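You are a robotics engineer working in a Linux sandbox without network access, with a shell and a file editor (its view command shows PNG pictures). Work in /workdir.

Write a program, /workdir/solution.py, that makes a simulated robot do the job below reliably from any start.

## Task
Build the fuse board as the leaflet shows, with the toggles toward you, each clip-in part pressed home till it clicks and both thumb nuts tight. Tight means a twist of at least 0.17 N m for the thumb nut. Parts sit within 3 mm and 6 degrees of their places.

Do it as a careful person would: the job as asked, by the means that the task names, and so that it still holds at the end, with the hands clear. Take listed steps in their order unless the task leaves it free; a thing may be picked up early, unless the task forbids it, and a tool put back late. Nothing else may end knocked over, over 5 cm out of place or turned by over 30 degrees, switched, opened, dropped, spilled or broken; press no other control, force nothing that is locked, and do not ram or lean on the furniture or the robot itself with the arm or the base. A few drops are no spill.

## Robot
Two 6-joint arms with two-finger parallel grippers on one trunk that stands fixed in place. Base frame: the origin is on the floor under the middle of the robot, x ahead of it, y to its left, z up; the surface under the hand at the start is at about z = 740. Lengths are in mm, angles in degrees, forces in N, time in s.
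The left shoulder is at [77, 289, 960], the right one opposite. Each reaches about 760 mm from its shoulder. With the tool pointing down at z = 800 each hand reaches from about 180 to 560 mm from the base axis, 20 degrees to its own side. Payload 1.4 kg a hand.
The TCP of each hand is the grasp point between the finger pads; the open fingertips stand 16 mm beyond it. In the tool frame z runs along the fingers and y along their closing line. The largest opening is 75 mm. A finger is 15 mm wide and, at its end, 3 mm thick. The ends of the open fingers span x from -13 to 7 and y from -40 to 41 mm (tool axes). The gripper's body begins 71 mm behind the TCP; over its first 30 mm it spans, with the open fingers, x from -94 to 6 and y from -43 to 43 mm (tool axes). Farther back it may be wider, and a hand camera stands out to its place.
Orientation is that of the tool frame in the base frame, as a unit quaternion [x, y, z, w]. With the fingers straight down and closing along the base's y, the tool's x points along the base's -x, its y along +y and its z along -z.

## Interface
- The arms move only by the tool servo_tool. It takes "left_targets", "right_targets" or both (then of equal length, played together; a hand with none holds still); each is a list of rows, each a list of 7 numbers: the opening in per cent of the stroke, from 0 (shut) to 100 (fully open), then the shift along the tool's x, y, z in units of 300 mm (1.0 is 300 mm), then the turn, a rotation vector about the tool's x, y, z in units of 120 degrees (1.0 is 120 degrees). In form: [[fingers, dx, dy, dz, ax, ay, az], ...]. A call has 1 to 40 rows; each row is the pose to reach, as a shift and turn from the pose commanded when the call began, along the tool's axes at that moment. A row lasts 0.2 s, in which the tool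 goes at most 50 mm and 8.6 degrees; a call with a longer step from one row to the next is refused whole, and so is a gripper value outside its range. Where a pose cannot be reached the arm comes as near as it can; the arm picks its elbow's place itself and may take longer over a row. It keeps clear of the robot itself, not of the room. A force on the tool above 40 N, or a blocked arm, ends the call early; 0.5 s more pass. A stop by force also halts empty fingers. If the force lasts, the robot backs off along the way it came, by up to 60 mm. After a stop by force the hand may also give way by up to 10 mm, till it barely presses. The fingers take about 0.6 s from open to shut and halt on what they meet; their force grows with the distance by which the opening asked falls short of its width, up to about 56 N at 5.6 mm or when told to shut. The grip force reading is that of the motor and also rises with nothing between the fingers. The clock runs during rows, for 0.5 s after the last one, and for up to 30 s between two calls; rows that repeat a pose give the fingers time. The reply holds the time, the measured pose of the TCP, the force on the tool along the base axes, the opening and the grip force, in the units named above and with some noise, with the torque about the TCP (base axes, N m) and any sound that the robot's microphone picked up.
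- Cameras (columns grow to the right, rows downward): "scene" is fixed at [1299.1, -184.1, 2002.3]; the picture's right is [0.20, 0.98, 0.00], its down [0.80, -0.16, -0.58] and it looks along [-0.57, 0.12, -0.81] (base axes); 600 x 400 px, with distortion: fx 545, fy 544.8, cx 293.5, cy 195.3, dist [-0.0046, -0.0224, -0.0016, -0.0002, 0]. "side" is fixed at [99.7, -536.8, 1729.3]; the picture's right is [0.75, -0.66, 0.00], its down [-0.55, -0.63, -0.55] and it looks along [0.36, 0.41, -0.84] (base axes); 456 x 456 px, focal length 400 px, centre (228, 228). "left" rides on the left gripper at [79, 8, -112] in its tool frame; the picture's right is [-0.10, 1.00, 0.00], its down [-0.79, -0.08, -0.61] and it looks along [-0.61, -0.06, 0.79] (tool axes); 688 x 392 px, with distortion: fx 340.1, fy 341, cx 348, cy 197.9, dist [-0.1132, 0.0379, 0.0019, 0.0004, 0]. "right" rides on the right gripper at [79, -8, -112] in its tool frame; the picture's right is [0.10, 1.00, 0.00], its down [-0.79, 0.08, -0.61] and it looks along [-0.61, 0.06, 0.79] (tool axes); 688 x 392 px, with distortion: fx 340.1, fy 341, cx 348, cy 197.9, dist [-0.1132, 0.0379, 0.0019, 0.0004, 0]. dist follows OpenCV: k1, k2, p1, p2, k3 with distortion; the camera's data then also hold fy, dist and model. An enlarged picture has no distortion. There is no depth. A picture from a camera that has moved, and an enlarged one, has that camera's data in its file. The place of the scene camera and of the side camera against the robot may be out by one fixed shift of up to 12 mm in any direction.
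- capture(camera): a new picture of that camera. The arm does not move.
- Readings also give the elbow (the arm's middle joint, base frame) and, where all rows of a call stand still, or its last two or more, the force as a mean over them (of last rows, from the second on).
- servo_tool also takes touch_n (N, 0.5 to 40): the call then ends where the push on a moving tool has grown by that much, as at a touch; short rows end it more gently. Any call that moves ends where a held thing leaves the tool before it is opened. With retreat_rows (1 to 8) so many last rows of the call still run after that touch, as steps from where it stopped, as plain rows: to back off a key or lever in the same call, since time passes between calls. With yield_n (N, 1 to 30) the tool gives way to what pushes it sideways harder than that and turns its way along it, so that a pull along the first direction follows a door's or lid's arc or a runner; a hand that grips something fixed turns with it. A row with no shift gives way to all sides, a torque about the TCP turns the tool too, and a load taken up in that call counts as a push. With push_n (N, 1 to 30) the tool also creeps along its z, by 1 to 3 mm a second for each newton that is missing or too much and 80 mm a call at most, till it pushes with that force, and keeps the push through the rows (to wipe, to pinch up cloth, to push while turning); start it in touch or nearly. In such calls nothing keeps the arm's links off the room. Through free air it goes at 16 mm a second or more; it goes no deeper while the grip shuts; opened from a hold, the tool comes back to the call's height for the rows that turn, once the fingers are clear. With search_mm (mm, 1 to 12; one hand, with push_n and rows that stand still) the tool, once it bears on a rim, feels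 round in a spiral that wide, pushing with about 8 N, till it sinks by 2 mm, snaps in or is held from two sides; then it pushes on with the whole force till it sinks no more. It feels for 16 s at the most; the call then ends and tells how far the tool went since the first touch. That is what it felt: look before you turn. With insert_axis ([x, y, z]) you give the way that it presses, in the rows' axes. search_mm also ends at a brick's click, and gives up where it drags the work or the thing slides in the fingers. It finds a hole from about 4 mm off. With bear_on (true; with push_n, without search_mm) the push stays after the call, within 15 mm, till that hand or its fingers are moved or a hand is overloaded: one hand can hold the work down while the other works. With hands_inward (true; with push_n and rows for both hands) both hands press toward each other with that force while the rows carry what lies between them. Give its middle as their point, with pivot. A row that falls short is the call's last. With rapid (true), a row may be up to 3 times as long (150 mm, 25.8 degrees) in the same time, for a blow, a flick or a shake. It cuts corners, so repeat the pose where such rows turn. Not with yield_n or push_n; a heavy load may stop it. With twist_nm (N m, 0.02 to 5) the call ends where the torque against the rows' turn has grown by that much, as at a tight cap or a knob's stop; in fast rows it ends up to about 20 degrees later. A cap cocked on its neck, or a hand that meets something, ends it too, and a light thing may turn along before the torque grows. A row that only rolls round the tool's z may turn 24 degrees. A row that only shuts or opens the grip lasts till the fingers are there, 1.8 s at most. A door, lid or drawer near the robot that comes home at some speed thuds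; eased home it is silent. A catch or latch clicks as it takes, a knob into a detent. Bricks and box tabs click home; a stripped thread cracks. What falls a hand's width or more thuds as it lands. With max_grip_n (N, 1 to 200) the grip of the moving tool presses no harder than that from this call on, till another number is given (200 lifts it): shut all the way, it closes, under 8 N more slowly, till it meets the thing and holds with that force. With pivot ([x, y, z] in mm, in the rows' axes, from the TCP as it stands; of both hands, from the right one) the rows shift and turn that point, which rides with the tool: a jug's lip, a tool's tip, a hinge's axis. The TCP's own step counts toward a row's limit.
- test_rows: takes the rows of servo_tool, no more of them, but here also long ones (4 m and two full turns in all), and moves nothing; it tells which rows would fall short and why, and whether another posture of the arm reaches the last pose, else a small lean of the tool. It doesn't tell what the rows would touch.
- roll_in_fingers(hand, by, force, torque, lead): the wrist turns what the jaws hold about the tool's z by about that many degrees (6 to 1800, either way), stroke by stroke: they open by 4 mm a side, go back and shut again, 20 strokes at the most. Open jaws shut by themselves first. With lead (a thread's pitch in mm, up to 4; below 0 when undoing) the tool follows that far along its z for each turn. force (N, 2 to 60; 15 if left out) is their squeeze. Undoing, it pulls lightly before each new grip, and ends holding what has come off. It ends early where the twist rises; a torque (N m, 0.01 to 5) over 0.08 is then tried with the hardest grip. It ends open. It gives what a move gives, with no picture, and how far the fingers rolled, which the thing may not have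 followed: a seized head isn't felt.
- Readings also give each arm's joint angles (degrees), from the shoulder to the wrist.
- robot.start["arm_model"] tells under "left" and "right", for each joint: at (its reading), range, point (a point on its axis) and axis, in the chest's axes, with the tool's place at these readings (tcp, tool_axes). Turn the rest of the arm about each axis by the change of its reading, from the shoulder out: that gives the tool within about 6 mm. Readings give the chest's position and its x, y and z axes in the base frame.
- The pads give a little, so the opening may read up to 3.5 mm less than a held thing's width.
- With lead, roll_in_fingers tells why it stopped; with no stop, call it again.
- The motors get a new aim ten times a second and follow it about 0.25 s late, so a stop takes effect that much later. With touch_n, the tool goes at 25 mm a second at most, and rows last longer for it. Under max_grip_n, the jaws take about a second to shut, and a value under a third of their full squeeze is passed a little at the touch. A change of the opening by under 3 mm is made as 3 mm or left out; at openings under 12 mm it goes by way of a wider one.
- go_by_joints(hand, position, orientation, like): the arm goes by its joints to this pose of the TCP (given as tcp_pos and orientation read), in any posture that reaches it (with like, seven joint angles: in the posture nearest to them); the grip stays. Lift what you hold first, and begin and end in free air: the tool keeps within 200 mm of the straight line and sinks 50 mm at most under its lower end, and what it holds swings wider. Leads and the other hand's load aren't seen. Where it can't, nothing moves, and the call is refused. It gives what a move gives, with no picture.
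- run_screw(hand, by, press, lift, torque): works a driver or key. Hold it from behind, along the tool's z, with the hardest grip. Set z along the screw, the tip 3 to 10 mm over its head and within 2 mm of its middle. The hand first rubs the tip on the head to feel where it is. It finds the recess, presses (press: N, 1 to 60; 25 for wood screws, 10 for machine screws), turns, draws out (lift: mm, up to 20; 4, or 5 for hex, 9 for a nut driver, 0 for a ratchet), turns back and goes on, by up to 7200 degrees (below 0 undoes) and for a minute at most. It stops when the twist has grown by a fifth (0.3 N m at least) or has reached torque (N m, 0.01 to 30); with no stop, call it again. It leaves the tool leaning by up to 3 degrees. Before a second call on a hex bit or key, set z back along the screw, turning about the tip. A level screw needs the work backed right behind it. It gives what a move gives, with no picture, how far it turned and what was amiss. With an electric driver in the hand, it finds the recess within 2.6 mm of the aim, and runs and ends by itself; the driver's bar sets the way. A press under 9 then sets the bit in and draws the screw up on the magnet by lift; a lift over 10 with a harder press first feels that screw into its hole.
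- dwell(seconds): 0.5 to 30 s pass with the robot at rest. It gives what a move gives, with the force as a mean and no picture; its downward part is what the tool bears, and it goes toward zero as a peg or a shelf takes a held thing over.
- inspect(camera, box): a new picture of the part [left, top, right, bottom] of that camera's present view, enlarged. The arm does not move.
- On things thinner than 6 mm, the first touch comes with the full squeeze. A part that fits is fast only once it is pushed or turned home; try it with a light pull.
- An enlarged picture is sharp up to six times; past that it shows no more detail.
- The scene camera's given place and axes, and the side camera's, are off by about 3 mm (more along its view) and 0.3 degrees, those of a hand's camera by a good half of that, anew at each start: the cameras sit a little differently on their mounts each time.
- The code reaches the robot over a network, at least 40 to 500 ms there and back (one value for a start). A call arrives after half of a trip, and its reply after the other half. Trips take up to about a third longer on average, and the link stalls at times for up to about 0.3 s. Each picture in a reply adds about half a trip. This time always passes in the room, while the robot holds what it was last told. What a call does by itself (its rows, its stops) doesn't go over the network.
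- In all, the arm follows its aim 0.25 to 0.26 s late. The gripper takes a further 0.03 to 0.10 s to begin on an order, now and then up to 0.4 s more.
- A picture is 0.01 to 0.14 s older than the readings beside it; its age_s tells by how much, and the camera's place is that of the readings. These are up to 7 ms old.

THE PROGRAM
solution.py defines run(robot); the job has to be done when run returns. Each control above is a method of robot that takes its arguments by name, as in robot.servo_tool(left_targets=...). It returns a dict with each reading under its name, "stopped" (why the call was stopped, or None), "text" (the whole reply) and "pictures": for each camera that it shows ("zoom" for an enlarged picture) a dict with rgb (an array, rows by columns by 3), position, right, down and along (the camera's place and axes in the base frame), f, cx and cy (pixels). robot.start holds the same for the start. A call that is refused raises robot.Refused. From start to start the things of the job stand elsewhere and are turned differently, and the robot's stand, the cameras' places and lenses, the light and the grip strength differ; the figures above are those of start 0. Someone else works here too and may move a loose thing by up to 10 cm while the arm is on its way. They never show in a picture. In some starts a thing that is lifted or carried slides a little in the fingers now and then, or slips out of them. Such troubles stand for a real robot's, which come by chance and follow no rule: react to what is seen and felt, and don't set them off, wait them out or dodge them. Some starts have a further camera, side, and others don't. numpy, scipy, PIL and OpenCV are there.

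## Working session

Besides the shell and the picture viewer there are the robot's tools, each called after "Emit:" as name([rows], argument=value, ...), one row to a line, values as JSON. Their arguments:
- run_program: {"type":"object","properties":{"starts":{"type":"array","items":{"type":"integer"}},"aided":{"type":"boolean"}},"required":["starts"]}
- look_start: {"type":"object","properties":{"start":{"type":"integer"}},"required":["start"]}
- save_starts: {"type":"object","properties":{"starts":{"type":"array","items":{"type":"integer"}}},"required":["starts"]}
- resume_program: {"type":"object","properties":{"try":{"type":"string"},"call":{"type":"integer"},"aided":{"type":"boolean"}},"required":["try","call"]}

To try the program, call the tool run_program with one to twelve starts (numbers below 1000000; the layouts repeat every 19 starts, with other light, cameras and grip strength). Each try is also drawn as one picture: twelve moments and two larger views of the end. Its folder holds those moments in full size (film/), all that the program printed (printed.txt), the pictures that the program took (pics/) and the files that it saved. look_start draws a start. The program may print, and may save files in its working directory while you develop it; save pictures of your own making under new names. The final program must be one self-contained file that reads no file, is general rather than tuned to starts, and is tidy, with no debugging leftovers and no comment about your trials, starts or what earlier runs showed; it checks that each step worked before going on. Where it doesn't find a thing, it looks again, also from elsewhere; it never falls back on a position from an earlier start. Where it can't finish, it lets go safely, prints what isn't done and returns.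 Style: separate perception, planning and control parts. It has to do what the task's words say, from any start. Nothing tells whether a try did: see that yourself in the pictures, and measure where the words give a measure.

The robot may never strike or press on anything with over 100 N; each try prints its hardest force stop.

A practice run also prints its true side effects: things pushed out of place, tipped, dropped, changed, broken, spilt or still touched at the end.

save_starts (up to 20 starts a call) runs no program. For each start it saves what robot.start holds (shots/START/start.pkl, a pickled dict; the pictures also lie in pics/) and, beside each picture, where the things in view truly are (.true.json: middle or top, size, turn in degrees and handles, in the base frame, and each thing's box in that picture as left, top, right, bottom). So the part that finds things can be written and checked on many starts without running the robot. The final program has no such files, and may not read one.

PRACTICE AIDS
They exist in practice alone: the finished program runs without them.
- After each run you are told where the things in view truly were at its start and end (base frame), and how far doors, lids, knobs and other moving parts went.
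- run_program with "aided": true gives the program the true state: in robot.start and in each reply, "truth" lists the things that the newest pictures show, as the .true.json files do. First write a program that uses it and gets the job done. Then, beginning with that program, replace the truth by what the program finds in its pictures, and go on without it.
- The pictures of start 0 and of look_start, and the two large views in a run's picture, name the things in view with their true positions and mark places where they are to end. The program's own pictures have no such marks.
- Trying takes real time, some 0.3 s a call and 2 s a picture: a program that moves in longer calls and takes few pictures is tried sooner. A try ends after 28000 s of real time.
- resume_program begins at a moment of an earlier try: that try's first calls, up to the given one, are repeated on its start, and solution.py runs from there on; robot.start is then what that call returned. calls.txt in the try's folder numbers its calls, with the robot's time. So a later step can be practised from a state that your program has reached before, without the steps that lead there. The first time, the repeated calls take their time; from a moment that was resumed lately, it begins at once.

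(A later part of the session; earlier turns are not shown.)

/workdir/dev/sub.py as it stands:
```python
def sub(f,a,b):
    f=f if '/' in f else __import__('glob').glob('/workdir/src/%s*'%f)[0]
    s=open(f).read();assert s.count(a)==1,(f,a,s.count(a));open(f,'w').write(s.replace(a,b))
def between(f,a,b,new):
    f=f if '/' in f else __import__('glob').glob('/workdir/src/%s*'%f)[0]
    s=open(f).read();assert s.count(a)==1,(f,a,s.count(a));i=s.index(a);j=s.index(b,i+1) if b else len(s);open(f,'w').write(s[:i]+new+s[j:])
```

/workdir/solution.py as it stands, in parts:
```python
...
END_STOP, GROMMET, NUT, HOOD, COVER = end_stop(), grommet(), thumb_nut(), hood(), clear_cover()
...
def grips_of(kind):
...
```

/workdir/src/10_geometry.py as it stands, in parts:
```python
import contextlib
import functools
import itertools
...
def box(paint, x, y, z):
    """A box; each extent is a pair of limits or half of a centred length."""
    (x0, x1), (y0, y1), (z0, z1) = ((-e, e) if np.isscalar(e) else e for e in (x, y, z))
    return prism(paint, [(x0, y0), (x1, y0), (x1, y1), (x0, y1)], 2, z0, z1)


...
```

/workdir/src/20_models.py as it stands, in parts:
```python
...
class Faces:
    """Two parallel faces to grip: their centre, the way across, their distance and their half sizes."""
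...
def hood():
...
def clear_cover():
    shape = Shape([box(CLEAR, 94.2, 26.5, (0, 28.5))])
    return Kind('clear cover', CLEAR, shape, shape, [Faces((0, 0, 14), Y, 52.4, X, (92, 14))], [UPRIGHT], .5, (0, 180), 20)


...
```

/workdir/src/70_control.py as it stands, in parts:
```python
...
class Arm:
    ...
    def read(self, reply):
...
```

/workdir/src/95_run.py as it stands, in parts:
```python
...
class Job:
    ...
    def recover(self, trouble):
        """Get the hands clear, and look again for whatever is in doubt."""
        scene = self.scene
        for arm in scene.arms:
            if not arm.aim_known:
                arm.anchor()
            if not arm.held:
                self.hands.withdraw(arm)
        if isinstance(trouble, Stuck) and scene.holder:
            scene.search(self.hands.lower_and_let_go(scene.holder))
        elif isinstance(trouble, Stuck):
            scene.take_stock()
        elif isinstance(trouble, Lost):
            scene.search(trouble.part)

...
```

```bash
cd /workdir && python3 - <<'E'
exec(open('dev/sub.py').read())
sub('20',"box(CLEAR, 94.2, 26.5, (0, 28.5))","box(CLEAR, 94.2, 26.6, (0, 28.5))")
sub('20',"Faces((0, 0, 14), Y, 52.4, X, (92, 14))","Faces((0, 0, 14), Y, 53.6, X, (92, 14))")
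sub('10',"import contextlib\n",'''"""Builds the fuse board as its leaflet shows.

The hands' cameras first learn from the board where the soft arms truly are. The parts are then found by laying their
models on pictures of the table. For each of the leaflet's steps the planner chooses moves (take, drag, set down, hand
over, seat, screw down) till the part is home. Each move is checked by sight, grip width, click or twist, and after a
trouble the hands are cleared, whatever is in doubt is looked for again, and the step is planned anew.
"""
import contextlib
''')
sub('95','''        """Get the hands clear, and look again for whatever is in doubt."""
        scene = self.scene
''','''        """Get the hands clear, and look again for whatever is in doubt."""
        scene = self.scene
        print(f'Trying again: {trouble}.')
''')
import re,glob
for f in glob.glob('src/5*.py'):
    s=open(f).read()
    if 'trials' in s:
        assert 'variants' not in s;open(f,'w').write(s.replace('trials','variants'))
E
dev/build.sh; python3 dev/unused.py; cp -r src /tmp/src_ctx13b; cat src/55_fallen.py | head -80
```

```text
2898 solution.py
longest [143, 144, 145, 145, 148, 151, 152, 153] over 150: 3
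[]


# ======================================================================================
# Perception: finding one part that may lie anywhere and in any way, as after a fall
# ======================================================================================

LEAST_FIND, SURE_FIND = .22, .4


class Relief:
    """The heights of some placed shapes over an area of the table."""

    def __init__(self, things, area, cell):
        self.origin, self.cell = area[:, 0] - cell, cell
        self.grid = table_grid(area + [-cell, 2 * cell], cell, 0)
        eye = self.grid.mean((0, 1)) + 1e5 * Z
        rays = unit(self.grid - eye).reshape(-1, 3)
        self.heights = np.maximum(eye[2] + trace(things, eye, rays)[0] * rays[:, 2], TABLE).reshape(self.grid.shape[:2])

    def at(self, points):
        cells = np.clip(np.round((points[..., :2] - self.origin) / self.cell).astype(int), 0, np.array(self.heights.shape) - 1)
        return self.heights[cells[..., 0], cells[..., 1]]


class Surprise(Swatch):
    """A view's colours, set against those that the known things would give it."""

    def __init__(self, view, known, area):
        super().__init__(view)
        height, width = self.codes.shape
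        step = int(np.clip(view.f / (view.frame[2, 3] - TABLE) * 2.5, 3, 6))
        pixels = np.stack(np.meshgrid(np.arange(0, width, step), np.arange(0, height, step)), -1) + (step - 1) / 2
        distance, paint, _, owner = (values.reshape(*pixels.shape[:2], -1)[..., 0] for values in view.trace(known, pixels.reshape(-1, 2)))
        ground = view.on_plane(pixels, TABLE)[..., :2]
        beyond = (owner < 0) & np.any((ground < area[:, 0]) | (ground > area[:, 1] + (100, 0)), -1)

        def enlarged(image):
            return cv2.dilate(image.astype(np.float32), np.ones((3, 3))).repeat(step, 0).repeat(step, 1)[:height, :width]

        self.codes[enlarged(beyond | np.isin(owner, [k for k, (shape, _) in enumerate(known) if shape is LEAFLET.shape])) > 0] = UNSEEN
        self.depths = enlarged(np.minimum(distance, 1e4))
        self.usual = functools.reduce(np.maximum, (enlarged(paint == each) * agreements()[each][self.codes] for each in np.unique(paint)))

    def judge(self, points, paints):
        """Whether some painted points can be seen, how well they agree with the picture, and how well the known things do there."""
        pixels = np.clip(self.view.project(points) + .5, 0, np.array(self.codes.shape[::-1]) - 1).astype(int)
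        index = pixels[..., 1] * self.codes.shape[1] + pixels[..., 0]
        codes = self.codes.take(index)
        seen = (codes != UNSEEN) & (norm(points - self.view.frame[:3, 3]) < self.depths.take(index) + 2)
        return seen, agreements()[paints, codes], self.usual.take(index)


@functools.cache
def speckles(kind):
    """Points all over a kind of part with their normals and paints, and the share that each has in a score."""
    random, shape, hits = np.random.default_rng(0), kind.shape, []
    for eye in shape.middle + 1500 * unit(random.normal(size=(60, 3))):
        rays = unit(random.uniform(shape.low, shape.high, (400, 3)) - eye)
        distance, paint, normal = shape.trace(eye, rays)
        hits.append(np.c_[eye + np.minimum(distance, 1e4)[:, None] * rays, normal, paint][np.isfinite(distance)])
    hits = random.permutation(np.vstack(hits))
    groups = [hits[hits[:, 6] == paint] for paint in np.unique(hits[:, 6])]
    sizes = np.array([np.sqrt(len(group) / len(hits)) + .4 * (group[0, 6] == kind.key) for group in groups])
    points, normals, paints = np.split(np.vstack([group[:int(150 * size / sizes.sum())] for group, size in zip(groups, sizes)]), (3, 6), 1)
    return points, normals, paints[:, 0].astype(int)


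class Hunt:
    """Pictures in which one part is looked for among the known things."""

    def __init__(self, kind, views, known, area):
        self.kind, self.known, self.area = kind, known, area
        self.surprises = [Surprise(view, known, area) for view in views]
        self.points, self.normals, self.paints = speckles(kind)
        self.relief = Relief(known, area, 3)
        self.relief.heights = cv2.erode(self.relief.heights, np.ones((3, 3)))
        self.feet = np.vstack([kind.hull.corners, kind.skin[::len(kind.skin) // 60 + 1]])

    def seeds(self):
        """The places in the air over the known things that look most like the part's telling paint."""
```

```bash
cd /workdir
python3 - <<'E'
import pickle,time
exec(open('/workdir/solution.py').read())
g=grips_of(COVER);print(len(g.costs),g.costs.min())
E
```

```text
5274 0.1448265965084143
```

Emit:
run_program(starts=[238,239,240,241,242,243,244,245,246,247,252,254])

```text
start 238: the program ran to its end; ended at 3137 s after 1566 calls; force stops 0; side effects: none; picture: runs/063_start238/film.png
truly, at the start (base frame, mm): fuse board hood middle [732.0, 245.0, 772.0], turned 132.0 degrees; red toggle main switch middle [671.0, -318.0, 758.0], turned -27.0 degrees; blue toggle safety switch middle [736.0, -559.0, 758.0], turned 67.0 degrees; green toggle breaker middle [371.0, -462.0, 776.0], turned -55.0 degrees; orange toggle breaker middle [358.0, -365.0, 776.0], turned -89.0 degrees; black toggle breaker middle [453.0, -527.0, 776.0], turned -86.0 degrees; black toggle breaker middle [502.0, -468.0, 776.0], turned -105.0 degrees; purple toggle breaker middle [455.0, -326.0, 776.0], turned -97.0 degrees; yellow toggle breaker middle [619.0, -548.0, 776.0], turned -78.0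 degrees; end stop middle [635.0, -204.0, 745.0], turned 71.0 degrees; end stop middle [595.0, -436.0, 745.0], turned 76.0 degrees; blue terminal bar middle [305.0, -131.0, 747.0], turned -171.0 degrees; green terminal bar middle [310.0, -547.0, 747.0], turned 13.0 degrees; cable grommet middle [628.0, -32.0, 752.0], turned -1.0 degrees; cable grommet middle [249.0, -61.0, 752.0], turned -88.0 degrees; cable grommet middle [474.0, 179.0, 752.0], turned -150.0 degrees
truly, at the end (base frame, mm): fuse board hood middle [484.0, -100.0, 789.0], turned 90.0 degrees; red toggle main switch middle [485.0, -28.0, 796.0], turned -90.0 degrees; blue toggle safety switch middle [485.0, -64.0, 796.0], turned -90.0 degrees; green toggle breaker middle [485.0, -91.0, 796.0], turned -90.0 degrees; orange toggle breaker middle [485.0, -109.0, 796.0], turned -90.0 degrees; black toggle breaker middle [485.0, -145.0, 796.0], turned -90.0 degrees; black toggle breaker middle [485.0, -127.0, 796.0], turned -90.0 degrees; purple toggle breaker middle [485.0, -163.0, 796.0], turned -90.0 degrees; yellow toggle breaker middle [485.0, -181.0, 796.0], turned -90.0 degrees; end stop middle [485.0, -196.0, 777.0], turned -90.0 degrees; end stop middle [485.0, -4.0, 777.0], turned 90.0 degrees; blue terminal bar middle [413.0, -54.0, 769.0], turned -90.0 degrees; green terminal bar middle [413.0, -150.0, 769.0], turned 90.0 degrees; cable grommet middle [553.0, -100.0, 770.0], turned -71.0 degrees; cable grommet middle [553.0, -40.0, 770.0], turned -167.0 degrees; cable grommet middle [553.0, -160.0, 770.0], turned 150.0 degrees
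Trying again: the green terminal bar is not where it was.
Trying again: the red main switch does not sit in the fingers as it should.
Trying again: the red main switch does not sit in the fingers as it should.
Trying again: the green breaker has slipped from the fingers.
Trying again: the green breaker has slipped from the fingers.
Trying again: the black breaker did not click.
The hood is seen 0.5 mm and 0.4 degrees from its place.
The thumb nut is seen 0.2 mm and 0.1 degrees from its place.
The thumb nut is seen 0.5 mm and 0.4 degrees from its place.
The fuse board is built.

start 239: the program ran to its end; ended at 3812 s after 1683 calls; force stops 0; side effects: none; picture: runs/063_start239/film.png
truly, at the start (base frame, mm): fuse board hood middle [619.0, 337.0, 772.0], turned -91.0 degrees; red toggle main switch middle [635.0, -339.0, 758.0], turned 139.0 degrees; blue toggle safety switch middle [338.0, -226.0, 758.0], turned 59.0 degrees; green toggle breaker middle [498.0, -398.0, 776.0], turned -86.0 degrees; orange toggle breaker middle [508.0, -258.0, 776.0], turned -105.0 degrees; black toggle breaker middle [486.0, -452.0, 776.0], turned -97.0 degrees; black toggle breaker middle [628.0, -452.0, 776.0], turned -98.0 degrees; purple toggle breaker middle [400.0, -335.0, 776.0], turned -96.0 degrees; yellow toggle breaker middle [689.0, -498.0, 776.0], turned -93.0 degrees; end stop middle [626.0, -233.0, 745.0], turned 93.0 degrees; end stop middle [656.0, -12.0, 745.0], turned 19.0 degrees; blue terminal bar middle [291.0, -418.0, 747.0], turned -150.0 degrees; green terminal bar middle [485.0, -533.0, 747.0], turned -156.0 degrees; cable grommet middle [238.0, 244.0, 752.0], turned 8.0 degrees; cable grommet middle [312.0, -11.0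, 752.0], turned 144.0 degrees; cable grommet middle [308.0, 170.0, 752.0], turned 62.0 degrees
truly, at the end (base frame, mm): fuse board hood middle [484.0, -49.0, 789.0], turned -90.0 degrees; red toggle main switch middle [485.0, 22.0, 796.0], turned -90.0 degrees; blue toggle safety switch middle [485.0, -14.0, 796.0], turned -90.0 degrees; green toggle breaker middle [485.0, -41.0, 796.0], turned -90.0 degrees; orange toggle breaker middle [485.0, -59.0, 796.0], turned -90.0 degrees; black toggle breaker middle [485.0, -77.0, 796.0], turned -90.0 degrees; black toggle breaker middle [485.0, -95.0, 796.0], turned -90.0 degrees; purple toggle breaker middle [485.0, -113.0, 796.0], turned -90.0 degrees; yellow toggle breaker middle [485.0, -131.0, 796.0], turned -90.0 degrees; end stop middle [485.0, -146.0, 777.0], turned -90.0 degrees; end stop middle [485.0, 46.0, 777.0], turned 90.0 degrees; blue terminal bar middle [413.0, -4.0, 769.0], turned -90.0 degrees; green terminal bar middle [413.0, -100.0, 769.0], turned 90.0 degrees; cable grommet middle [553.0, -110.0, 770.0], turned -145.0 degrees; cable grommet middle [553.0, 10.0, 770.0], turned -177.0 degrees; cable grommet middle [553.0, -50.0, 770.0], turned 28.0 degrees
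Trying again: the blue terminal bar did not click.
Trying again: the grommet is not where it was.
Trying again: the fingers did not close on the thumb nut.
Trying again: the thumb nut does not get tight.
Trying again: the thumb nut lies otherwise than was thought.
Trying again: the thumb nut lies otherwise than was thought.
Trying again: the thumb nut lies otherwise than was thought.
Trying again: the thumb nut lies otherwise than was thought.
Trying again: the thumb nut was not between the fingers.
The hood is seen 0.5 mm and 0.2 degrees from its place.
The thumb nut is seen 0.7 mm and 0.3 degrees from its place.
The thumb nut is seen 0.4 mm and 0.2 degrees from its place.
The fuse board is built.

start 240: the program ran to its end; ended at 2901 s after 1330 calls; force stops 0; side effects: none; picture: runs/063_start240/film.png
truly, at the start (base frame, mm): fuse board hood middle [765.0, 291.0, 772.0], turned -65.0 degrees; red toggle main switch middle [554.0, -283.0, 776.0], turned -109.0 degrees; blue toggle safety switch middle [535.0, -631.0, 758.0], turned 86.0 degrees; green toggle breaker middle [469.0, -467.0, 776.0], turned -85.0 degrees; orange toggle breaker middle [409.0, -330.0, 776.0], turned -121.0 degrees; black toggle breaker middle [576.0, -407.0, 776.0], turned -125.0 degrees; black toggle breaker middle [591.0, -491.0, 776.0], turned -108.0 degrees; purple toggle breaker middle [466.0, -394.0, 776.0], turned -105.0 degrees; yellow toggle breaker middle [595.0, -558.0, 776.0], turned -89.0 degrees; end stop middle [645.0, -131.0, 745.0], turned 170.0 degrees; end stop middle [247.0, -154.0, 745.0], turned -111.0 degrees; blue terminal bar middle [340.0, -127.0, 747.0], turned -97.0 degrees; green terminal bar middle [332.0, -489.0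, 747.0], turned 166.0 degrees; cable grommet middle [627.0, -23.0, 752.0], turned -83.0 degrees; cable grommet middle [453.0, 191.0, 752.0], turned -90.0 degrees; cable grommet middle [290.0, 138.0, 752.0], turned 14.0 degrees
truly, at the end (base frame, mm): fuse board hood middle [486.0, -100.0, 789.0], turned 90.0 degrees; red toggle main switch middle [485.0, -28.0, 796.0], turned -90.0 degrees; blue toggle safety switch middle [485.0, -64.0, 796.0], turned -90.0 degrees; green toggle breaker middle [485.0, -91.0, 796.0], turned -90.0 degrees; orange toggle breaker middle [485.0, -109.0, 796.0], turned -90.0 degrees; black toggle breaker middle [485.0, -145.0, 796.0], turned -90.0 degrees; black toggle breaker middle [485.0, -127.0, 796.0], turned -90.0 degrees; purple toggle breaker middle [485.0, -163.0, 796.0], turned -90.0 degrees; yellow toggle breaker middle [485.0, -181.0, 796.0], turned -90.0 degrees; end stop middle [485.0, -4.0, 777.0], turned -89.0 degrees; end stop middle [485.0, -195.0, 777.0], turned -89.0 degrees; blue terminal bar middle [413.0, -54.0, 769.0], turned 90.0 degrees; green terminal bar middle [413.0, -150.0, 769.0], turned 91.0 degrees; cable grommet middle [553.0, -160.0, 770.0], turned -155.0 degrees; cable grommet middle [553.0, -100.0, 770.0], turned -82.0 degrees; cable grommet middle [553.0, -40.0, 770.0], turned -37.0 degrees
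Trying again: the blue terminal bar did not click.
Trying again: the end stop is not where it was.
The thumb nut is seen 1.0 mm and 0.1 degrees from its place.
The thumb nut is seen 0.8 mm and 0.3 degrees from its place.
The hood is seen 0.5 mm and 0.3 degrees from its place.
The fuse board is built.

start 241: the program ran to its end; ended at 2771 s after 1384 calls; force stops 0; side effects: none; picture: runs/063_start241/film.png
truly, at the start (base frame, mm): fuse board hood middle [723.0, 357.0, 772.0], turned -144.0 degrees; red toggle main switch middle [247.0, -330.0, 758.0], turned -171.0 degrees; blue toggle safety switch middle [330.0, -496.0, 758.0], turned 110.0 degrees; green toggle breaker middle [355.0, -341.0, 776.0], turned -99.0 degrees; orange toggle breaker middle [507.0, -171.0, 776.0], turned -87.0 degrees; black toggle breaker middle [497.0, -338.0, 776.0], turned -86.0 degrees; black toggle breaker middle [508.0, -405.0, 776.0], turned -89.0 degrees; purple toggle breaker middle [572.0, -239.0, 776.0], turned -59.0 degrees; yellow toggle breaker middle [616.0, -408.0, 776.0], turned -74.0 degrees; end stop middle [286.0, 37.0, 745.0], turned 9.0 degrees; end stop middle [636.0, -127.0, 745.0], turned -85.0 degrees; blue terminal bar middle [395.0, -234.0, 747.0], turned 23.0 degrees; green terminal bar middle [355.0, -43.0, 747.0], turned -84.0 degrees; cable grommet middle [434.0, 214.0, 752.0], turned -42.0 degrees; cable grommet middle [312.0, 100.0, 752.0], turned -20.0 degrees; cable grommet middle [205.0, 278.0, 752.0], turned -178.0 degrees
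truly, at the end (base frame, mm): fuse board hood middle [486.0, 1.0, 789.0], turned 90.0 degrees; red toggle main switch middle [485.0, 72.0, 796.0], turned -90.0 degrees; blue toggle safety switch middle [485.0, 36.0, 796.0], turned -90.0 degrees; green toggle breaker middle [485.0, 9.0, 796.0], turned -90.0 degrees; orange toggle breaker middle [485.0, -9.0, 796.0], turned -90.0 degrees; black toggle breaker middle [485.0, -27.0, 796.0], turned -90.0 degrees; black toggle breaker middle [485.0, -45.0, 796.0], turned -90.0 degrees; purple toggle breaker middle [485.0, -63.0, 795.0], turned -90.0 degrees; yellow toggle breaker middle [485.0, -81.0, 795.0], turned -89.0 degrees; end stop middle [485.0, 96.0, 777.0], turned 90.0 degrees; end stop middle [485.0, -95.0, 777.0], turned -90.0 degrees; blue terminal bar middle [413.0, 46.0, 769.0], turned 90.0 degrees; green terminal bar middle [413.0, -50.0, 769.0], turned 90.0 degrees; thumb nut middle [549.0, -112.0, 815.0], turned 60.0 degrees; thumb nut middle [421.0, 112.0, 815.0], turned -8.0 degrees; clear window cover middle [486.0, 1.0, 822.0], turned 90.0 degrees
Trying again: the green terminal bar did not click.
Trying again: the grommet is not where it was.
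Trying again: the clear cover did not click.
The hood is seen 0.1 mm and 0.1 degrees from its place.
The thumb nut is seen 1.1 mm and 0.1 degrees from its place.
The thumb nut is seen 0.6 mm and 0.2 degrees from its place.
The fuse board is built.

start 242: the program ran to its end; ended at 2106 s after 1091 calls; force stops 0; side effects: none; picture: runs/063_start242/film.png
truly, at the start (base frame, mm): fuse board hood middle [671.0, 312.0, 772.0], turned -10.0 degrees; red toggle main switch middle [580.0, -283.0, 758.0], turned -88.0 degrees; blue toggle safety switch middle [420.0, -555.0, 758.0], turned -53.0 degrees; green toggle breaker middle [502.0, -398.0, 776.0], turned -97.0 degrees; orange toggle breaker middle [521.0, -212.0, 776.0], turned -89.0 degrees; black toggle breaker middle [484.0, -441.0, 776.0], turned -93.0 degrees; black toggle breaker middle [604.0, -434.0, 776.0], turned -100.0 degrees; purple toggle breaker middle [470.0, -290.0, 776.0], turned -117.0 degrees; yellow toggle breaker middle [577.0, -492.0, 776.0], turned -85.0 degrees; end stop middle [301.0, -432.0, 745.0], turned 59.0 degrees; end stop middle [317.0, -139.0, 745.0], turned -136.0 degrees; blue terminal bar middle [803.0, -370.0, 747.0], turned 140.0 degrees; green terminal bar middle [387.0, -292.0, 747.0], turned -95.0 degrees; cable grommet middle [399.0, 303.0, 752.0], turned 0.0 degrees; cable grommet middle [436.0, 412.0, 752.0], turned -1.0 degrees; cable grommet middle [274.0, 302.0, 752.0], turned 154.0 degrees
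truly, at the end (base frame, mm): fuse board hood middle [671.0, 312.0, 772.0], turned -10.0 degrees; red toggle main switch middle [485.0, 22.0, 796.0], turned -90.0 degrees; blue toggle safety switch middle [485.0, -14.0, 796.0], turned -90.0 degrees; green toggle breaker middle [485.0, -41.0, 796.0], turned -90.0 degrees; orange toggle breaker middle [485.0, -59.0, 796.0], turned -90.0 degrees; black toggle breaker middle [485.0, -77.0, 796.0], turned -90.0 degrees; black toggle breaker middle [485.0, -95.0, 796.0], turned -90.0 degrees; purple toggle breaker middle [485.0, -113.0, 796.0], turned -90.0 degrees; yellow toggle breaker middle [485.0, -131.0, 796.0], turned -90.0 degrees; end stop middle [485.0, 46.0, 777.0], turned -90.0 degrees; end stop middle [186.0, -302.0, 745.0], turned -17.0 degrees; blue terminal bar middle [413.0, -4.0, 769.0], turned 90.0 degrees; green terminal bar middle [413.0, -100.0, 769.0], turned -90.0 degrees; cable grommet middle [553.0, -50.0, 770.0], turned -55.0 degrees; cable grommet middle [553.0, 10.0, 770.0], turned -55.0 degrees; cable grommet middle [553.0, -110.0, 770.0], turned 156.0 degrees
Trying again: the end stop is not where it was.
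Trying again: the right arm fell short.
Trying again: the right hand does not get to the part.
Trying again: the red main switch lies otherwise than was thought.
Trying again: the red main switch has slipped from the fingers.
Trying again: no way to move a part was found.
Trying again: the right arm fell short.
Trying again: the end stop is not where it was.
Trying again: the right arm fell short.
Trying again: no way to move a part was found.
Trying again: the right arm fell short.
Trying again: no way to move a part was found.
Trying again: the right arm fell short.
Stopped: no way to move a part was found.
Not done: the end stop is not fitted, the hood is not fitted, the thumb nut is not fitted, the thumb nut is not fitted, the clear cover is not fitted.

start 243: the program ran to its end; ended at 2798 s after 1360 calls; force stops 0; side effects: none; picture: runs/063_start243/film.png
truly, at the start (base frame, mm): fuse board hood middle [693.0, 321.0, 772.0], turned -71.0 degrees; red toggle main switch middle [438.0, -563.0, 758.0], turned -69.0 degrees; blue toggle safety switch middle [295.0, -403.0, 758.0], turned -110.0 degrees; green toggle breaker middle [574.0, -342.0, 776.0], turned -106.0 degrees; orange toggle breaker middle [549.0, -284.0, 776.0], turned -85.0 degrees; black toggle breaker middle [446.0, -441.0, 776.0], turned -105.0 degrees; black toggle breaker middle [681.0, -368.0, 776.0], turned -100.0 degrees; purple toggle breaker middle [447.0, -319.0, 776.0], turned -81.0 degrees; yellow toggle breaker middle [590.0, -488.0, 776.0], turned -85.0 degrees; end stop middle [357.0, -223.0, 745.0], turned -28.0 degrees; end stop middle [262.0, -300.0, 745.0], turned -68.0 degrees; blue terminal bar middle [330.0, -146.0, 747.0], turned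 -159.0 degrees; green terminal bar middle [785.0, -429.0, 747.0], turned 15.0 degrees; cable grommet middle [625.0, 59.0, 752.0], turned 144.0 degrees; cable grommet middle [241.0, 291.0, 752.0], turned -160.0 degrees; cable grommet middle [224.0, 431.0, 752.0], turned -155.0 degrees
truly, at the end (base frame, mm): fuse board hood middle [485.0, -50.0, 789.0], turned -90.0 degrees; red toggle main switch middle [485.0, 22.0, 796.0], turned -90.0 degrees; blue toggle safety switch middle [485.0, -14.0, 796.0], turned -90.0 degrees; green toggle breaker middle [485.0, -41.0, 796.0], turned -90.0 degrees; orange toggle breaker middle [485.0, -59.0, 796.0], turned -90.0 degrees; black toggle breaker middle [485.0, -77.0, 796.0], turned -90.0 degrees; black toggle breaker middle [485.0, -95.0, 796.0], turned -90.0 degrees; purple toggle breaker middle [485.0, -113.0, 796.0], turned -90.0 degrees; yellow toggle breaker middle [485.0, -131.0, 796.0], turned -90.0 degrees; end stop middle [485.0, -146.0, 777.0], turned -90.0 degrees; end stop middle [485.0, 46.0, 777.0], turned -89.0 degrees; blue terminal bar middle [413.0, -4.0, 769.0], turned -90.0 degrees; green terminal bar middle [413.0, -100.0, 769.0], turned -90.0 degrees; cable grommet middle [553.0, -50.0, 770.0], turned 174.0 degrees; cable grommet middle [553.0, 10.0, 770.0], turned 87.0 degrees; cable grommet middle [553.0, -110.0, 770.0], turned -111.0 degrees
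The hood is seen 0.3 mm and 0.2 degrees from its place.
The thumb nut is seen 0.7 mm and 0.1 degrees from its place.
The thumb nut is seen 0.4 mm and 0.3 degrees from its place.
The fuse board is built.

start 244: the program ran to its end; ended at 3437 s after 1533 calls; force stops 0; side effects: none; picture: runs/063_start244/film.png
truly, at the start (base frame, mm): fuse board hood middle [778.0, 214.0, 772.0], turned 161.0 degrees; red toggle main switch middle [650.0, -128.0, 758.0], turned -56.0 degrees; blue toggle safety switch middle [633.0, -361.0, 758.0], turned -150.0 degrees; green toggle breaker middle [369.0, -387.0, 776.0], turned -89.0 degrees; orange toggle breaker middle [547.0, -271.0, 776.0], turned -80.0 degrees; black toggle breaker middle [415.0, -513.0, 776.0], turned -83.0 degrees; black toggle breaker middle [587.0, -452.0, 776.0], turned -99.0 degrees; purple toggle breaker middle [472.0, -361.0, 776.0], turned -74.0 degrees; yellow toggle breaker middle [583.0, -554.0, 776.0], turned -64.0 degrees; end stop middle [339.0, -29.0, 745.0], turned -171.0 degrees; end stop middle [662.0, 40.0, 745.0], turned -108.0 degrees; blue terminal bar middle [703.0, -496.0, 747.0], turned 116.0 degrees; green terminal bar middle [397.0, -596.0, 747.0], turned 60.0 degrees; cable grommet middle [352.0, -210.0, 752.0], turned -30.0 degrees; cable grommet middle [425.0, 438.0, 752.0], turned 126.0 degrees; cable grommet middle [217.0, 98.0, 752.0], turned 150.0 degrees
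truly, at the end (base frame, mm): fuse board hood middle [485.0, -100.0, 789.0], turned 90.0 degrees; red toggle main switch middle [485.0, -28.0, 796.0], turned -91.0 degrees; blue toggle safety switch middle [485.0, -64.0, 796.0], turned -90.0 degrees; green toggle breaker middle [485.0, -91.0, 796.0], turned -90.0 degrees; orange toggle breaker middle [485.0, -109.0, 796.0], turned -90.0 degrees; black toggle breaker middle [485.0, -127.0, 796.0], turned -90.0 degrees; black toggle breaker middle [485.0, -145.0, 796.0], turned -90.0 degrees; purple toggle breaker middle [485.0, -163.0, 796.0], turned -90.0 degrees; yellow toggle breaker middle [485.0, -181.0, 796.0], turned -90.0 degrees; end stop middle [485.0, -4.0, 777.0], turned 90.0 degrees; end stop middle [485.0, -196.0, 777.0], turned -90.0 degrees; blue terminal bar middle [413.0, -54.0, 769.0], turned 90.0 degrees; green terminal bar middle [413.0, -150.0, 769.0], turned 90.0 degrees; cable grommet middle [553.0, -40.0, 770.0], turned 7.0 degrees; cable grommet middle [553.0, -160.0, 770.0], turned 58.0 degrees; cable grommet middle [553.0, -100.0, 770.0], turned -58.0 degrees
Trying again: the right hand has no straight way in.
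Trying again: the blue terminal bar did not click.
Trying again: the end stop is not where it was.
Trying again: the hood did not go down.
Trying again: the clear cover did not click.
The hood is seen 0.4 mm and 0.4 degrees from its place.
The thumb nut is seen 0.8 mm and 0.3 degrees from its place.
The thumb nut is seen 1.1 mm and 0.5 degrees from its place.
The fuse board is built.

start 245: the program ran to its end; ended at 2775 s after 1310 calls; force stops 0; side effects: none; picture: runs/063_start245/film.png
truly, at the start (base frame, mm): fuse board hood middle [713.0, 415.0, 772.0], turned -47.0 degrees; red toggle main switch middle [754.0, -282.0, 758.0], turned -89.0 degrees; blue toggle safety switch middle [324.0, -321.0, 758.0], turned -89.0 degrees; green toggle breaker middle [572.0, -287.0, 776.0], turned -113.0 degrees; orange toggle breaker middle [497.0, -132.0, 776.0], turned -77.0 degrees; black toggle breaker middle [454.0, -345.0, 776.0], turned -82.0 degrees; black toggle breaker middle [559.0, -360.0, 776.0], turned -90.0 degrees; purple toggle breaker middle [425.0, -234.0, 776.0], turned -70.0 degrees; yellow toggle breaker middle [596.0, -435.0, 776.0], turned -96.0 degrees; end stop middle [315.0, -96.0, 745.0], turned 178.0 degrees; end stop middle [583.0, -151.0, 745.0], turned -93.0 degrees; blue terminal bar middle [484.0, -455.0, 747.0], turned -52.0 degrees; green terminal bar middle [550.0, -212.0, 747.0], turned 13.0 degrees; cable grommet middle [645.0, -17.0, 752.0], turned -96.0 degrees; cable grommet middle [578.0, 216.0, 752.0], turned -96.0 degrees; cable grommet middle [462.0, 450.0, 752.0], turned 40.0 degrees
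truly, at the end (base frame, mm): fuse board hood middle [485.0, 50.0, 789.0], turned -90.0 degrees; red toggle main switch middle [485.0, 122.0, 796.0], turned -90.0 degrees; blue toggle safety switch middle [485.0, 86.0, 796.0], turned -90.0 degrees; green toggle breaker middle [485.0, 59.0, 796.0], turned -90.0 degrees; orange toggle breaker middle [485.0, 41.0, 796.0], turned -90.0 degrees; black toggle breaker middle [485.0, 5.0, 796.0], turned -90.0 degrees; black toggle breaker middle [485.0, 23.0, 796.0], turned -90.0 degrees; purple toggle breaker middle [485.0, -13.0, 796.0], turned -90.0 degrees; yellow toggle breaker middle [485.0, -31.0, 796.0], turned -90.0 degrees; end stop middle [485.0, -46.0, 777.0], turned -90.0 degrees; end stop middle [485.0, 146.0, 777.0], turned -88.0 degrees; blue terminal bar middle [413.0, 96.0, 769.0], turned 90.0 degrees; green terminal bar middle [413.0, 0.0, 769.0], turned 90.0 degrees; cable grommet middle [553.0, -10.0, 770.0], turned -110.0 degrees; cable grommet middle [553.0, 50.0, 770.0], turned -94.0 degrees; cable grommet middle [553.0, 110.0, 770.0], turned 46.0 degrees
Trying again: the blue terminal bar is not where it was.
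The hood is seen 0.2 mm and 0.2 degrees from its place.
The thumb nut is seen 0.2 mm and 0.3 degrees from its place.
The thumb nut is seen 0.6 mm and 0.1 degrees from its place.
The fuse board is built.

start 246: the program ran to its end; ended at 2600 s after 1259 calls; force stops 0; side effects: none; picture: runs/063_start246/film.png
truly, at the start (base frame, mm): fuse board hood middle [640.0, 456.0, 772.0], turned 105.0 degrees; red toggle main switch middle [655.0, 54.0, 758.0], turned 58.0 degrees; blue toggle safety switch middle [265.0, -332.0, 758.0], turned -72.0 degrees; green toggle breaker middle [568.0, -239.0, 776.0], turned -84.0 degrees; orange toggle breaker middle [568.0, -98.0, 776.0], turned -53.0 degrees; black toggle breaker middle [453.0, -326.0, 776.0], turned -116.0 degrees; black toggle breaker middle [679.0, -251.0, 776.0], turned -61.0 degrees; purple toggle breaker middle [484.0, -178.0, 776.0], turned -86.0 degrees; yellow toggle breaker middle [653.0, -331.0, 776.0], turned -92.0 degrees; end stop middle [374.0, -81.0, 745.0], turned -98.0 degrees; end stop middle [329.0, 74.0, 745.0], turned 57.0 degrees; blue terminal bar middle [664.0, -133.0, 747.0], turned 168.0 degrees; green terminal bar middle [245.0, -51.0, 747.0], turned -75.0 degrees; cable grommet middle [394.0, 437.0, 752.0], turned -113.0 degrees; cable grommet middle [400.0, 367.0, 752.0], turned 174.0 degrees; cable grommet middle [304.0, 204.0, 752.0], turned -11.0 degrees
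truly, at the end (base frame, mm): fuse board hood middle [484.0, 100.0, 789.0], turned 90.0 degrees; red toggle main switch middle [485.0, 172.0, 796.0], turned -91.0 degrees; blue toggle safety switch middle [485.0, 136.0, 796.0], turned -91.0 degrees; green toggle breaker middle [485.0, 109.0, 796.0], turned -91.0 degrees; orange toggle breaker middle [485.0, 91.0, 796.0], turned -91.0 degrees; black toggle breaker middle [485.0, 55.0, 796.0], turned -90.0 degrees; black toggle breaker middle [485.0, 73.0, 796.0], turned -90.0 degrees; purple toggle breaker middle [485.0, 37.0, 796.0], turned -90.0 degrees; yellow toggle breaker middle [485.0, 19.0, 796.0], turned -90.0 degrees; end stop middle [485.0, 196.0, 777.0], turned 90.0 degrees; end stop middle [485.0, 4.0, 777.0], turned -90.0 degrees; blue terminal bar middle [413.0, 146.0, 769.0], turned 90.0 degrees; green terminal bar middle [413.0, 50.0, 769.0], turned 90.0 degrees; cable grommet middle [553.0, 40.0, 770.0], turned -173.0 degrees; cable grommet middle [553.0, 100.0, 770.0], turned 33.0 degrees; cable grommet middle [553.0, 160.0, 770.0], turned 64.0 degrees
Trying again: the green terminal bar has slipped from the fingers.
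The thumb nut is seen 0.8 mm and 0.1 degrees from its place.
The thumb nut is seen 0.2 mm and 0.3 degrees from its place.
The hood is seen 0.3 mm and 0.2 degrees from its place.
The fuse board is built.

start 247: the program ran to its end; ended at 2756 s after 1364 calls; force stops 0; side effects: none; picture: runs/063_start247/film.png
truly, at the start (base frame, mm): fuse board hood middle [681.0, 383.0, 772.0], turned -62.0 degrees; red toggle main switch middle [704.0, -395.0, 758.0], turned 148.0 degrees; blue toggle safety switch middle [370.0, -521.0, 758.0], turned -96.0 degrees; green toggle breaker middle [506.0, -345.0, 776.0], turned -84.0 degrees; orange toggle breaker middle [446.0, -208.0, 776.0], turned -77.0 degrees; black toggle breaker middle [481.0, -397.0, 776.0], turned -81.0 degrees; black toggle breaker middle [588.0, -390.0, 776.0], turned -90.0 degrees; purple toggle breaker middle [438.0, -269.0, 776.0], turned -67.0 degrees; yellow toggle breaker middle [462.0, -446.0, 776.0], turned -97.0 degrees; end stop middle [600.0, -248.0, 745.0], turned -64.0 degrees; end stop middle [532.0, -199.0, 745.0], turned 172.0 degrees; blue terminal bar middle [273.0, -298.0, 747.0], turned -94.0 degrees; green terminal bar middle [338.0, -160.0, 747.0], turned -74.0 degrees; cable grommet middle [292.0, 272.0, 752.0], turned 15.0 degrees; cable grommet middle [250.0, 376.0, 752.0], turned 55.0 degrees; cable grommet middle [357.0, 4.0, 752.0], turned 35.0 degrees
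truly, at the end (base frame, mm): fuse board hood middle [484.0, 1.0, 789.0], turned -90.0 degrees; red toggle main switch middle [485.0, 72.0, 796.0], turned -90.0 degrees; blue toggle safety switch middle [485.0, 36.0, 796.0], turned -90.0 degrees; green toggle breaker middle [485.0, 9.0, 796.0], turned -90.0 degrees; orange toggle breaker middle [485.0, -9.0, 796.0], turned -90.0 degrees; black toggle breaker middle [485.0, -27.0, 796.0], turned -90.0 degrees; black toggle breaker middle [485.0, -45.0, 796.0], turned -90.0 degrees; purple toggle breaker middle [485.0, -63.0, 796.0], turned -90.0 degrees; yellow toggle breaker middle [485.0, -81.0, 796.0], turned -90.0 degrees; end stop middle [485.0, -95.0, 777.0], turned -89.0 degrees; end stop middle [485.0, 96.0, 777.0], turned -90.0 degrees; green terminal bar middle [413.0, -50.0, 769.0], turned 90.0 degrees; cable grommet middle [553.0, 0.0, 770.0], turned 34.0 degrees; cable grommet middle [553.0, -60.0, 770.0], turned 168.0 degrees; cable grommet middle [553.0, 60.0, 770.0], turned 22.0 degrees; thumb nut middle [549.0, -112.0, 815.0], turned 178.0 degrees
Trying again: the green terminal bar did not click.
Trying again: the blue safety switch lies otherwise than was thought.
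The hood is seen 0.3 mm and 0.1 degrees from its place.
The thumb nut is seen 0.4 mm and 0.2 degrees from its place.
The thumb nut is seen 0.6 mm and 0.1 degrees from its place.
The fuse board is built.

start 252: the program ran to its end; ended at 1992 s after 1005 calls; force stops 0; side effects: fuse hood is still touched; picture: runs/063_start252/film.png
truly, at the start (base frame, mm): fuse board hood middle [652.0, 335.0, 772.0], turned -97.0 degrees; red toggle main switch middle [543.0, -540.0, 758.0], turned -48.0 degrees; blue toggle safety switch middle [589.0, -262.0, 758.0], turned -120.0 degrees; green toggle breaker middle [364.0, -321.0, 776.0], turned -58.0 degrees; orange toggle breaker middle [459.0, -235.0, 776.0], turned -81.0 degrees; black toggle breaker middle [487.0, -407.0, 776.0], turned -73.0 degrees; black toggle breaker middle [634.0, -366.0, 776.0], turned -71.0 degrees; purple toggle breaker middle [472.0, -322.0, 776.0], turned -79.0 degrees; yellow toggle breaker middle [601.0, -442.0, 776.0], turned -108.0 degrees; end stop middle [632.0, -1.0, 745.0], turned 153.0 degrees; end stop middle [637.0, -82.0, 745.0], turned 44.0 degrees; blue terminal bar middle [290.0, -112.0, 747.0], turned -49.0 degrees; green terminal bar middle [286.0, -208.0, 747.0], turned -26.0 degrees; cable grommet middle [266.0, 355.0, 752.0], turned -30.0 degrees; cable grommet middle [508.0, 186.0, 752.0], turned -79.0 degrees; cable grommet middle [351.0, 163.0, 752.0], turned -94.0 degrees
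truly, at the end (base frame, mm): fuse board hood middle [653.0, 339.0, 788.0], turned -97.0 degrees; red toggle main switch middle [485.0, 72.0, 796.0], turned -90.0 degrees; blue toggle safety switch middle [485.0, 36.0, 796.0], turned -90.0 degrees; green toggle breaker middle [485.0, 9.0, 796.0], turned -90.0 degrees; orange toggle breaker middle [485.0, -9.0, 796.0], turned -90.0 degrees; black toggle breaker middle [485.0, -27.0, 796.0], turned -90.0 degrees; black toggle breaker middle [485.0, -45.0, 796.0], turned -90.0 degrees; purple toggle breaker middle [485.0, -63.0, 796.0], turned -90.0 degrees; yellow toggle breaker middle [485.0, -81.0, 796.0], turned -90.0 degrees; end stop middle [485.0, 96.0, 777.0], turned -89.0 degrees; end stop middle [485.0, -95.0, 777.0], turned -90.0 degrees; blue terminal bar middle [413.0, 46.0, 769.0], turned 90.0 degrees; green terminal bar middle [413.0, -50.0, 769.0], turned 90.0 degrees; cable grommet middle [553.0, -60.0, 770.0], turned -118.0 degrees; cable grommet middle [553.0, 0.0, 770.0], turned -91.0 degrees; cable grommet middle [553.0, 60.0, 770.0], turned -131.0 degrees
Trying again: the red main switch has slipped from the fingers.
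Trying again: the yellow breaker does not sit in the fingers as it should.
Trying again: the yellow breaker does not sit in the fingers as it should.
Trying again: the end stop has slipped from the fingers.
Trying again: arange: cannot compute length.
Trying again: cannot convert float NaN to integer.
Trying again: no way to move a part was found.
  r = _umath_linalg.det(a, signature=signature)
Trying again: SVD did not converge.
Trying again: no way to move a part was found.
Trying again: SVD did not converge.
Trying again: no way to move a part was found.
Trying again: SVD did not converge.
Stopped: no way to move a part was found.
Not done: the hood is not fitted, the thumb nut is not fitted, the thumb nut is not fitted, the clear cover is not fitted.

start 254: the program ran to its end; ended at 3966 s after 1715 calls; force stops 0; side effects: none; picture: runs/063_start254/film.png
truly, at the start (base frame, mm): fuse board hood middle [774.0, 390.0, 772.0], turned -105.0 degrees; red toggle main switch middle [377.0, 34.0, 776.0], turned 142.0 degrees; blue toggle safety switch middle [650.0, -202.0, 758.0], turned 125.0 degrees; green toggle breaker middle [541.0, -288.0, 776.0], turned -87.0 degrees; orange toggle breaker middle [489.0, -150.0, 776.0], turned -105.0 degrees; black toggle breaker middle [499.0, -352.0, 776.0], turned -98.0 degrees; black toggle breaker middle [653.0, -336.0, 776.0], turned -81.0 degrees; purple toggle breaker middle [458.0, -201.0, 776.0], turned -100.0 degrees; yellow toggle breaker middle [720.0, -418.0, 776.0], turned -74.0 degrees; end stop middle [419.0, -270.0, 745.0], turned -91.0 degrees; end stop middle [721.0, -31.0, 745.0], turned 151.0 degrees; blue terminal bar middle [255.0, -187.0, 747.0], turned 124.0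 degrees; green terminal bar middle [271.0, -381.0, 747.0], turned 71.0 degrees; cable grommet middle [336.0, 257.0, 752.0], turned 137.0 degrees; cable grommet middle [425.0, 366.0, 752.0], turned 44.0 degrees; cable grommet middle [584.0, 530.0, 752.0], turned -144.0 degrees
truly, at the end (base frame, mm): fuse board hood middle [535.0, 51.0, 789.0], turned 90.0 degrees; red toggle main switch middle [535.0, 122.0, 796.0], turned -90.0 degrees; blue toggle safety switch middle [535.0, 86.0, 796.0], turned -90.0 degrees; green toggle breaker middle [535.0, 59.0, 796.0], turned -90.0 degrees; orange toggle breaker middle [535.0, 41.0, 796.0], turned -90.0 degrees; black toggle breaker middle [535.0, 23.0, 796.0], turned -90.0 degrees; black toggle breaker middle [535.0, 5.0, 796.0], turned -90.0 degrees; purple toggle breaker middle [535.0, -13.0, 796.0], turned -90.0 degrees; yellow toggle breaker middle [535.0, -31.0, 796.0], turned -90.0 degrees; end stop middle [535.0, 146.0, 777.0], turned -89.0 degrees; end stop middle [535.0, -45.0, 777.0], turned -90.0 degrees; green terminal bar middle [463.0, 0.0, 769.0], turned 90.0 degrees; cable grommet middle [603.0, -10.0, 770.0], turned 149.0 degrees; cable grommet middle [603.0, 110.0, 770.0], turned -16.0 degrees; cable grommet middle [603.0, 50.0, 770.0], turned 164.0 degrees; thumb nut middle [599.0, -62.0, 815.0], turned -156.0 degrees
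Trying again: the end stop did not follow the fingers.
Trying again: the end stop did not follow the fingers.
Trying again: the end stop did not follow the fingers.
Trying again: the green terminal bar did not click.
Trying again: the purple breaker has slipped from the fingers.
Trying again: the hood is not where it was.
Trying again: the thumb nut has slipped from the fingers.
The thumb nut is seen 0.4 mm and 0.4 degrees from its place.
The hood is seen 0.2 mm and 0.1 degrees from its place.
The thumb nut is seen 0.5 mm and 0.2 degrees from its place.
The fuse board is built.
```

```bash
cd /workdir
for d in runs/063_*; do echo -n "$(basename $d) $(stat -c %y $d/printed.txt | cut -c12-19); "; done; echo; tail -42 runs/063_start252/calls.txt | awk '{printf "%s:%s:%s ",$1,$2,substr($4,1,4)}'; echo; ls runs/063_start252/pics/*.png | xargs -n1 basename | sort -n | tail -12 | tr '\n' ' '; ls runs/063_start252
```

```text
063_start238 08:18:02; 063_start239 08:28:46; 063_start240 08:12:31; 063_start241 08:12:41; 063_start242 07:59:55; 063_start243 08:11:34; 063_start244 08:19:41; 063_start245 08:10:35; 063_start246 08:08:58; 063_start247 08:11:38; 063_start252 07:58:50; 063_start254 08:25:45; 
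963:1914.2:serv 964:1917.1:serv 965:1917.2:capt 966:1917.8:insp 967:1918.1:insp 968:1918.3:insp 969:1922.2:serv 970:1922.4:capt 971:1923.1:insp 972:1925.0:serv 973:1927.1:serv 974:1928.8:serv 975:1932.4:serv 976:1933.9:serv 977:1935.3:serv 978:1936.3:go_b 979:1937.1:go_b 980:1938.8:serv 981:1941.9:serv 982:1945.1:go_b 983:1948.5:serv 984:1951.2:serv 985:1955.1:serv 986:1957.4:serv 987:1957.6:capt 988:1960.0:serv 989:1962.1:serv 990:1964.3:serv 991:1966.6:serv 992:1969.3:serv 993:1971.5:serv 994:1974.4:serv 995:1976.8:serv 996:1979.7:serv 997:1982.2:serv 998:1985.1:serv 999:1986.8:serv 1000:1988.9:serv 1001:1989.0:capt 1002:1989.2:insp 1003:1989.5:insp 1004:1992.2:go_b 
1025_right.png 1029_zoom.png 1032_right.png 1033_zoom.png 1034_zoom.png 1035_zoom.png 1037_right.png 1038_zoom.png 1055_left.png 1069_left.png 1070_zoom.png 1071_zoom.png calls.txt
film
film.png
pics
printed.txt
solution.py
```

```bash
cd /workdir && python3 - <<'E'
import cv2,numpy as np
ims=[cv2.imread('runs/063_start252/pics/'+f) for f in('1055_left.png','1069_left.png','1070_zoom.png','1071_zoom.png')]
ims=[cv2.resize(i,(560,330)) for i in ims];cv2.imwrite('/tmp/m.jpg',np.vstack([np.hstack(ims[:2]),np.hstack(ims[2:])]))
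E
sed -n '/def box_round/,/^$/p' src/30_vision.py
```

```text
    def box_round(self, points, closest=4):
        """The box of the picture that shows these points, enlarged so many times at most."""
        pixels = self.project(points) - self.margin
        middle, size = (pixels.max(0) + pixels.min(0)) / 2, np.ptp(pixels, axis=0)
        half = self.size / 2 * np.clip(np.max(size / self.size), 1 / closest, 1)
        middle = np.clip(middle, half, self.size - half)
        return [round(edge) for edge in (*(middle - half), *(middle + half))]
```

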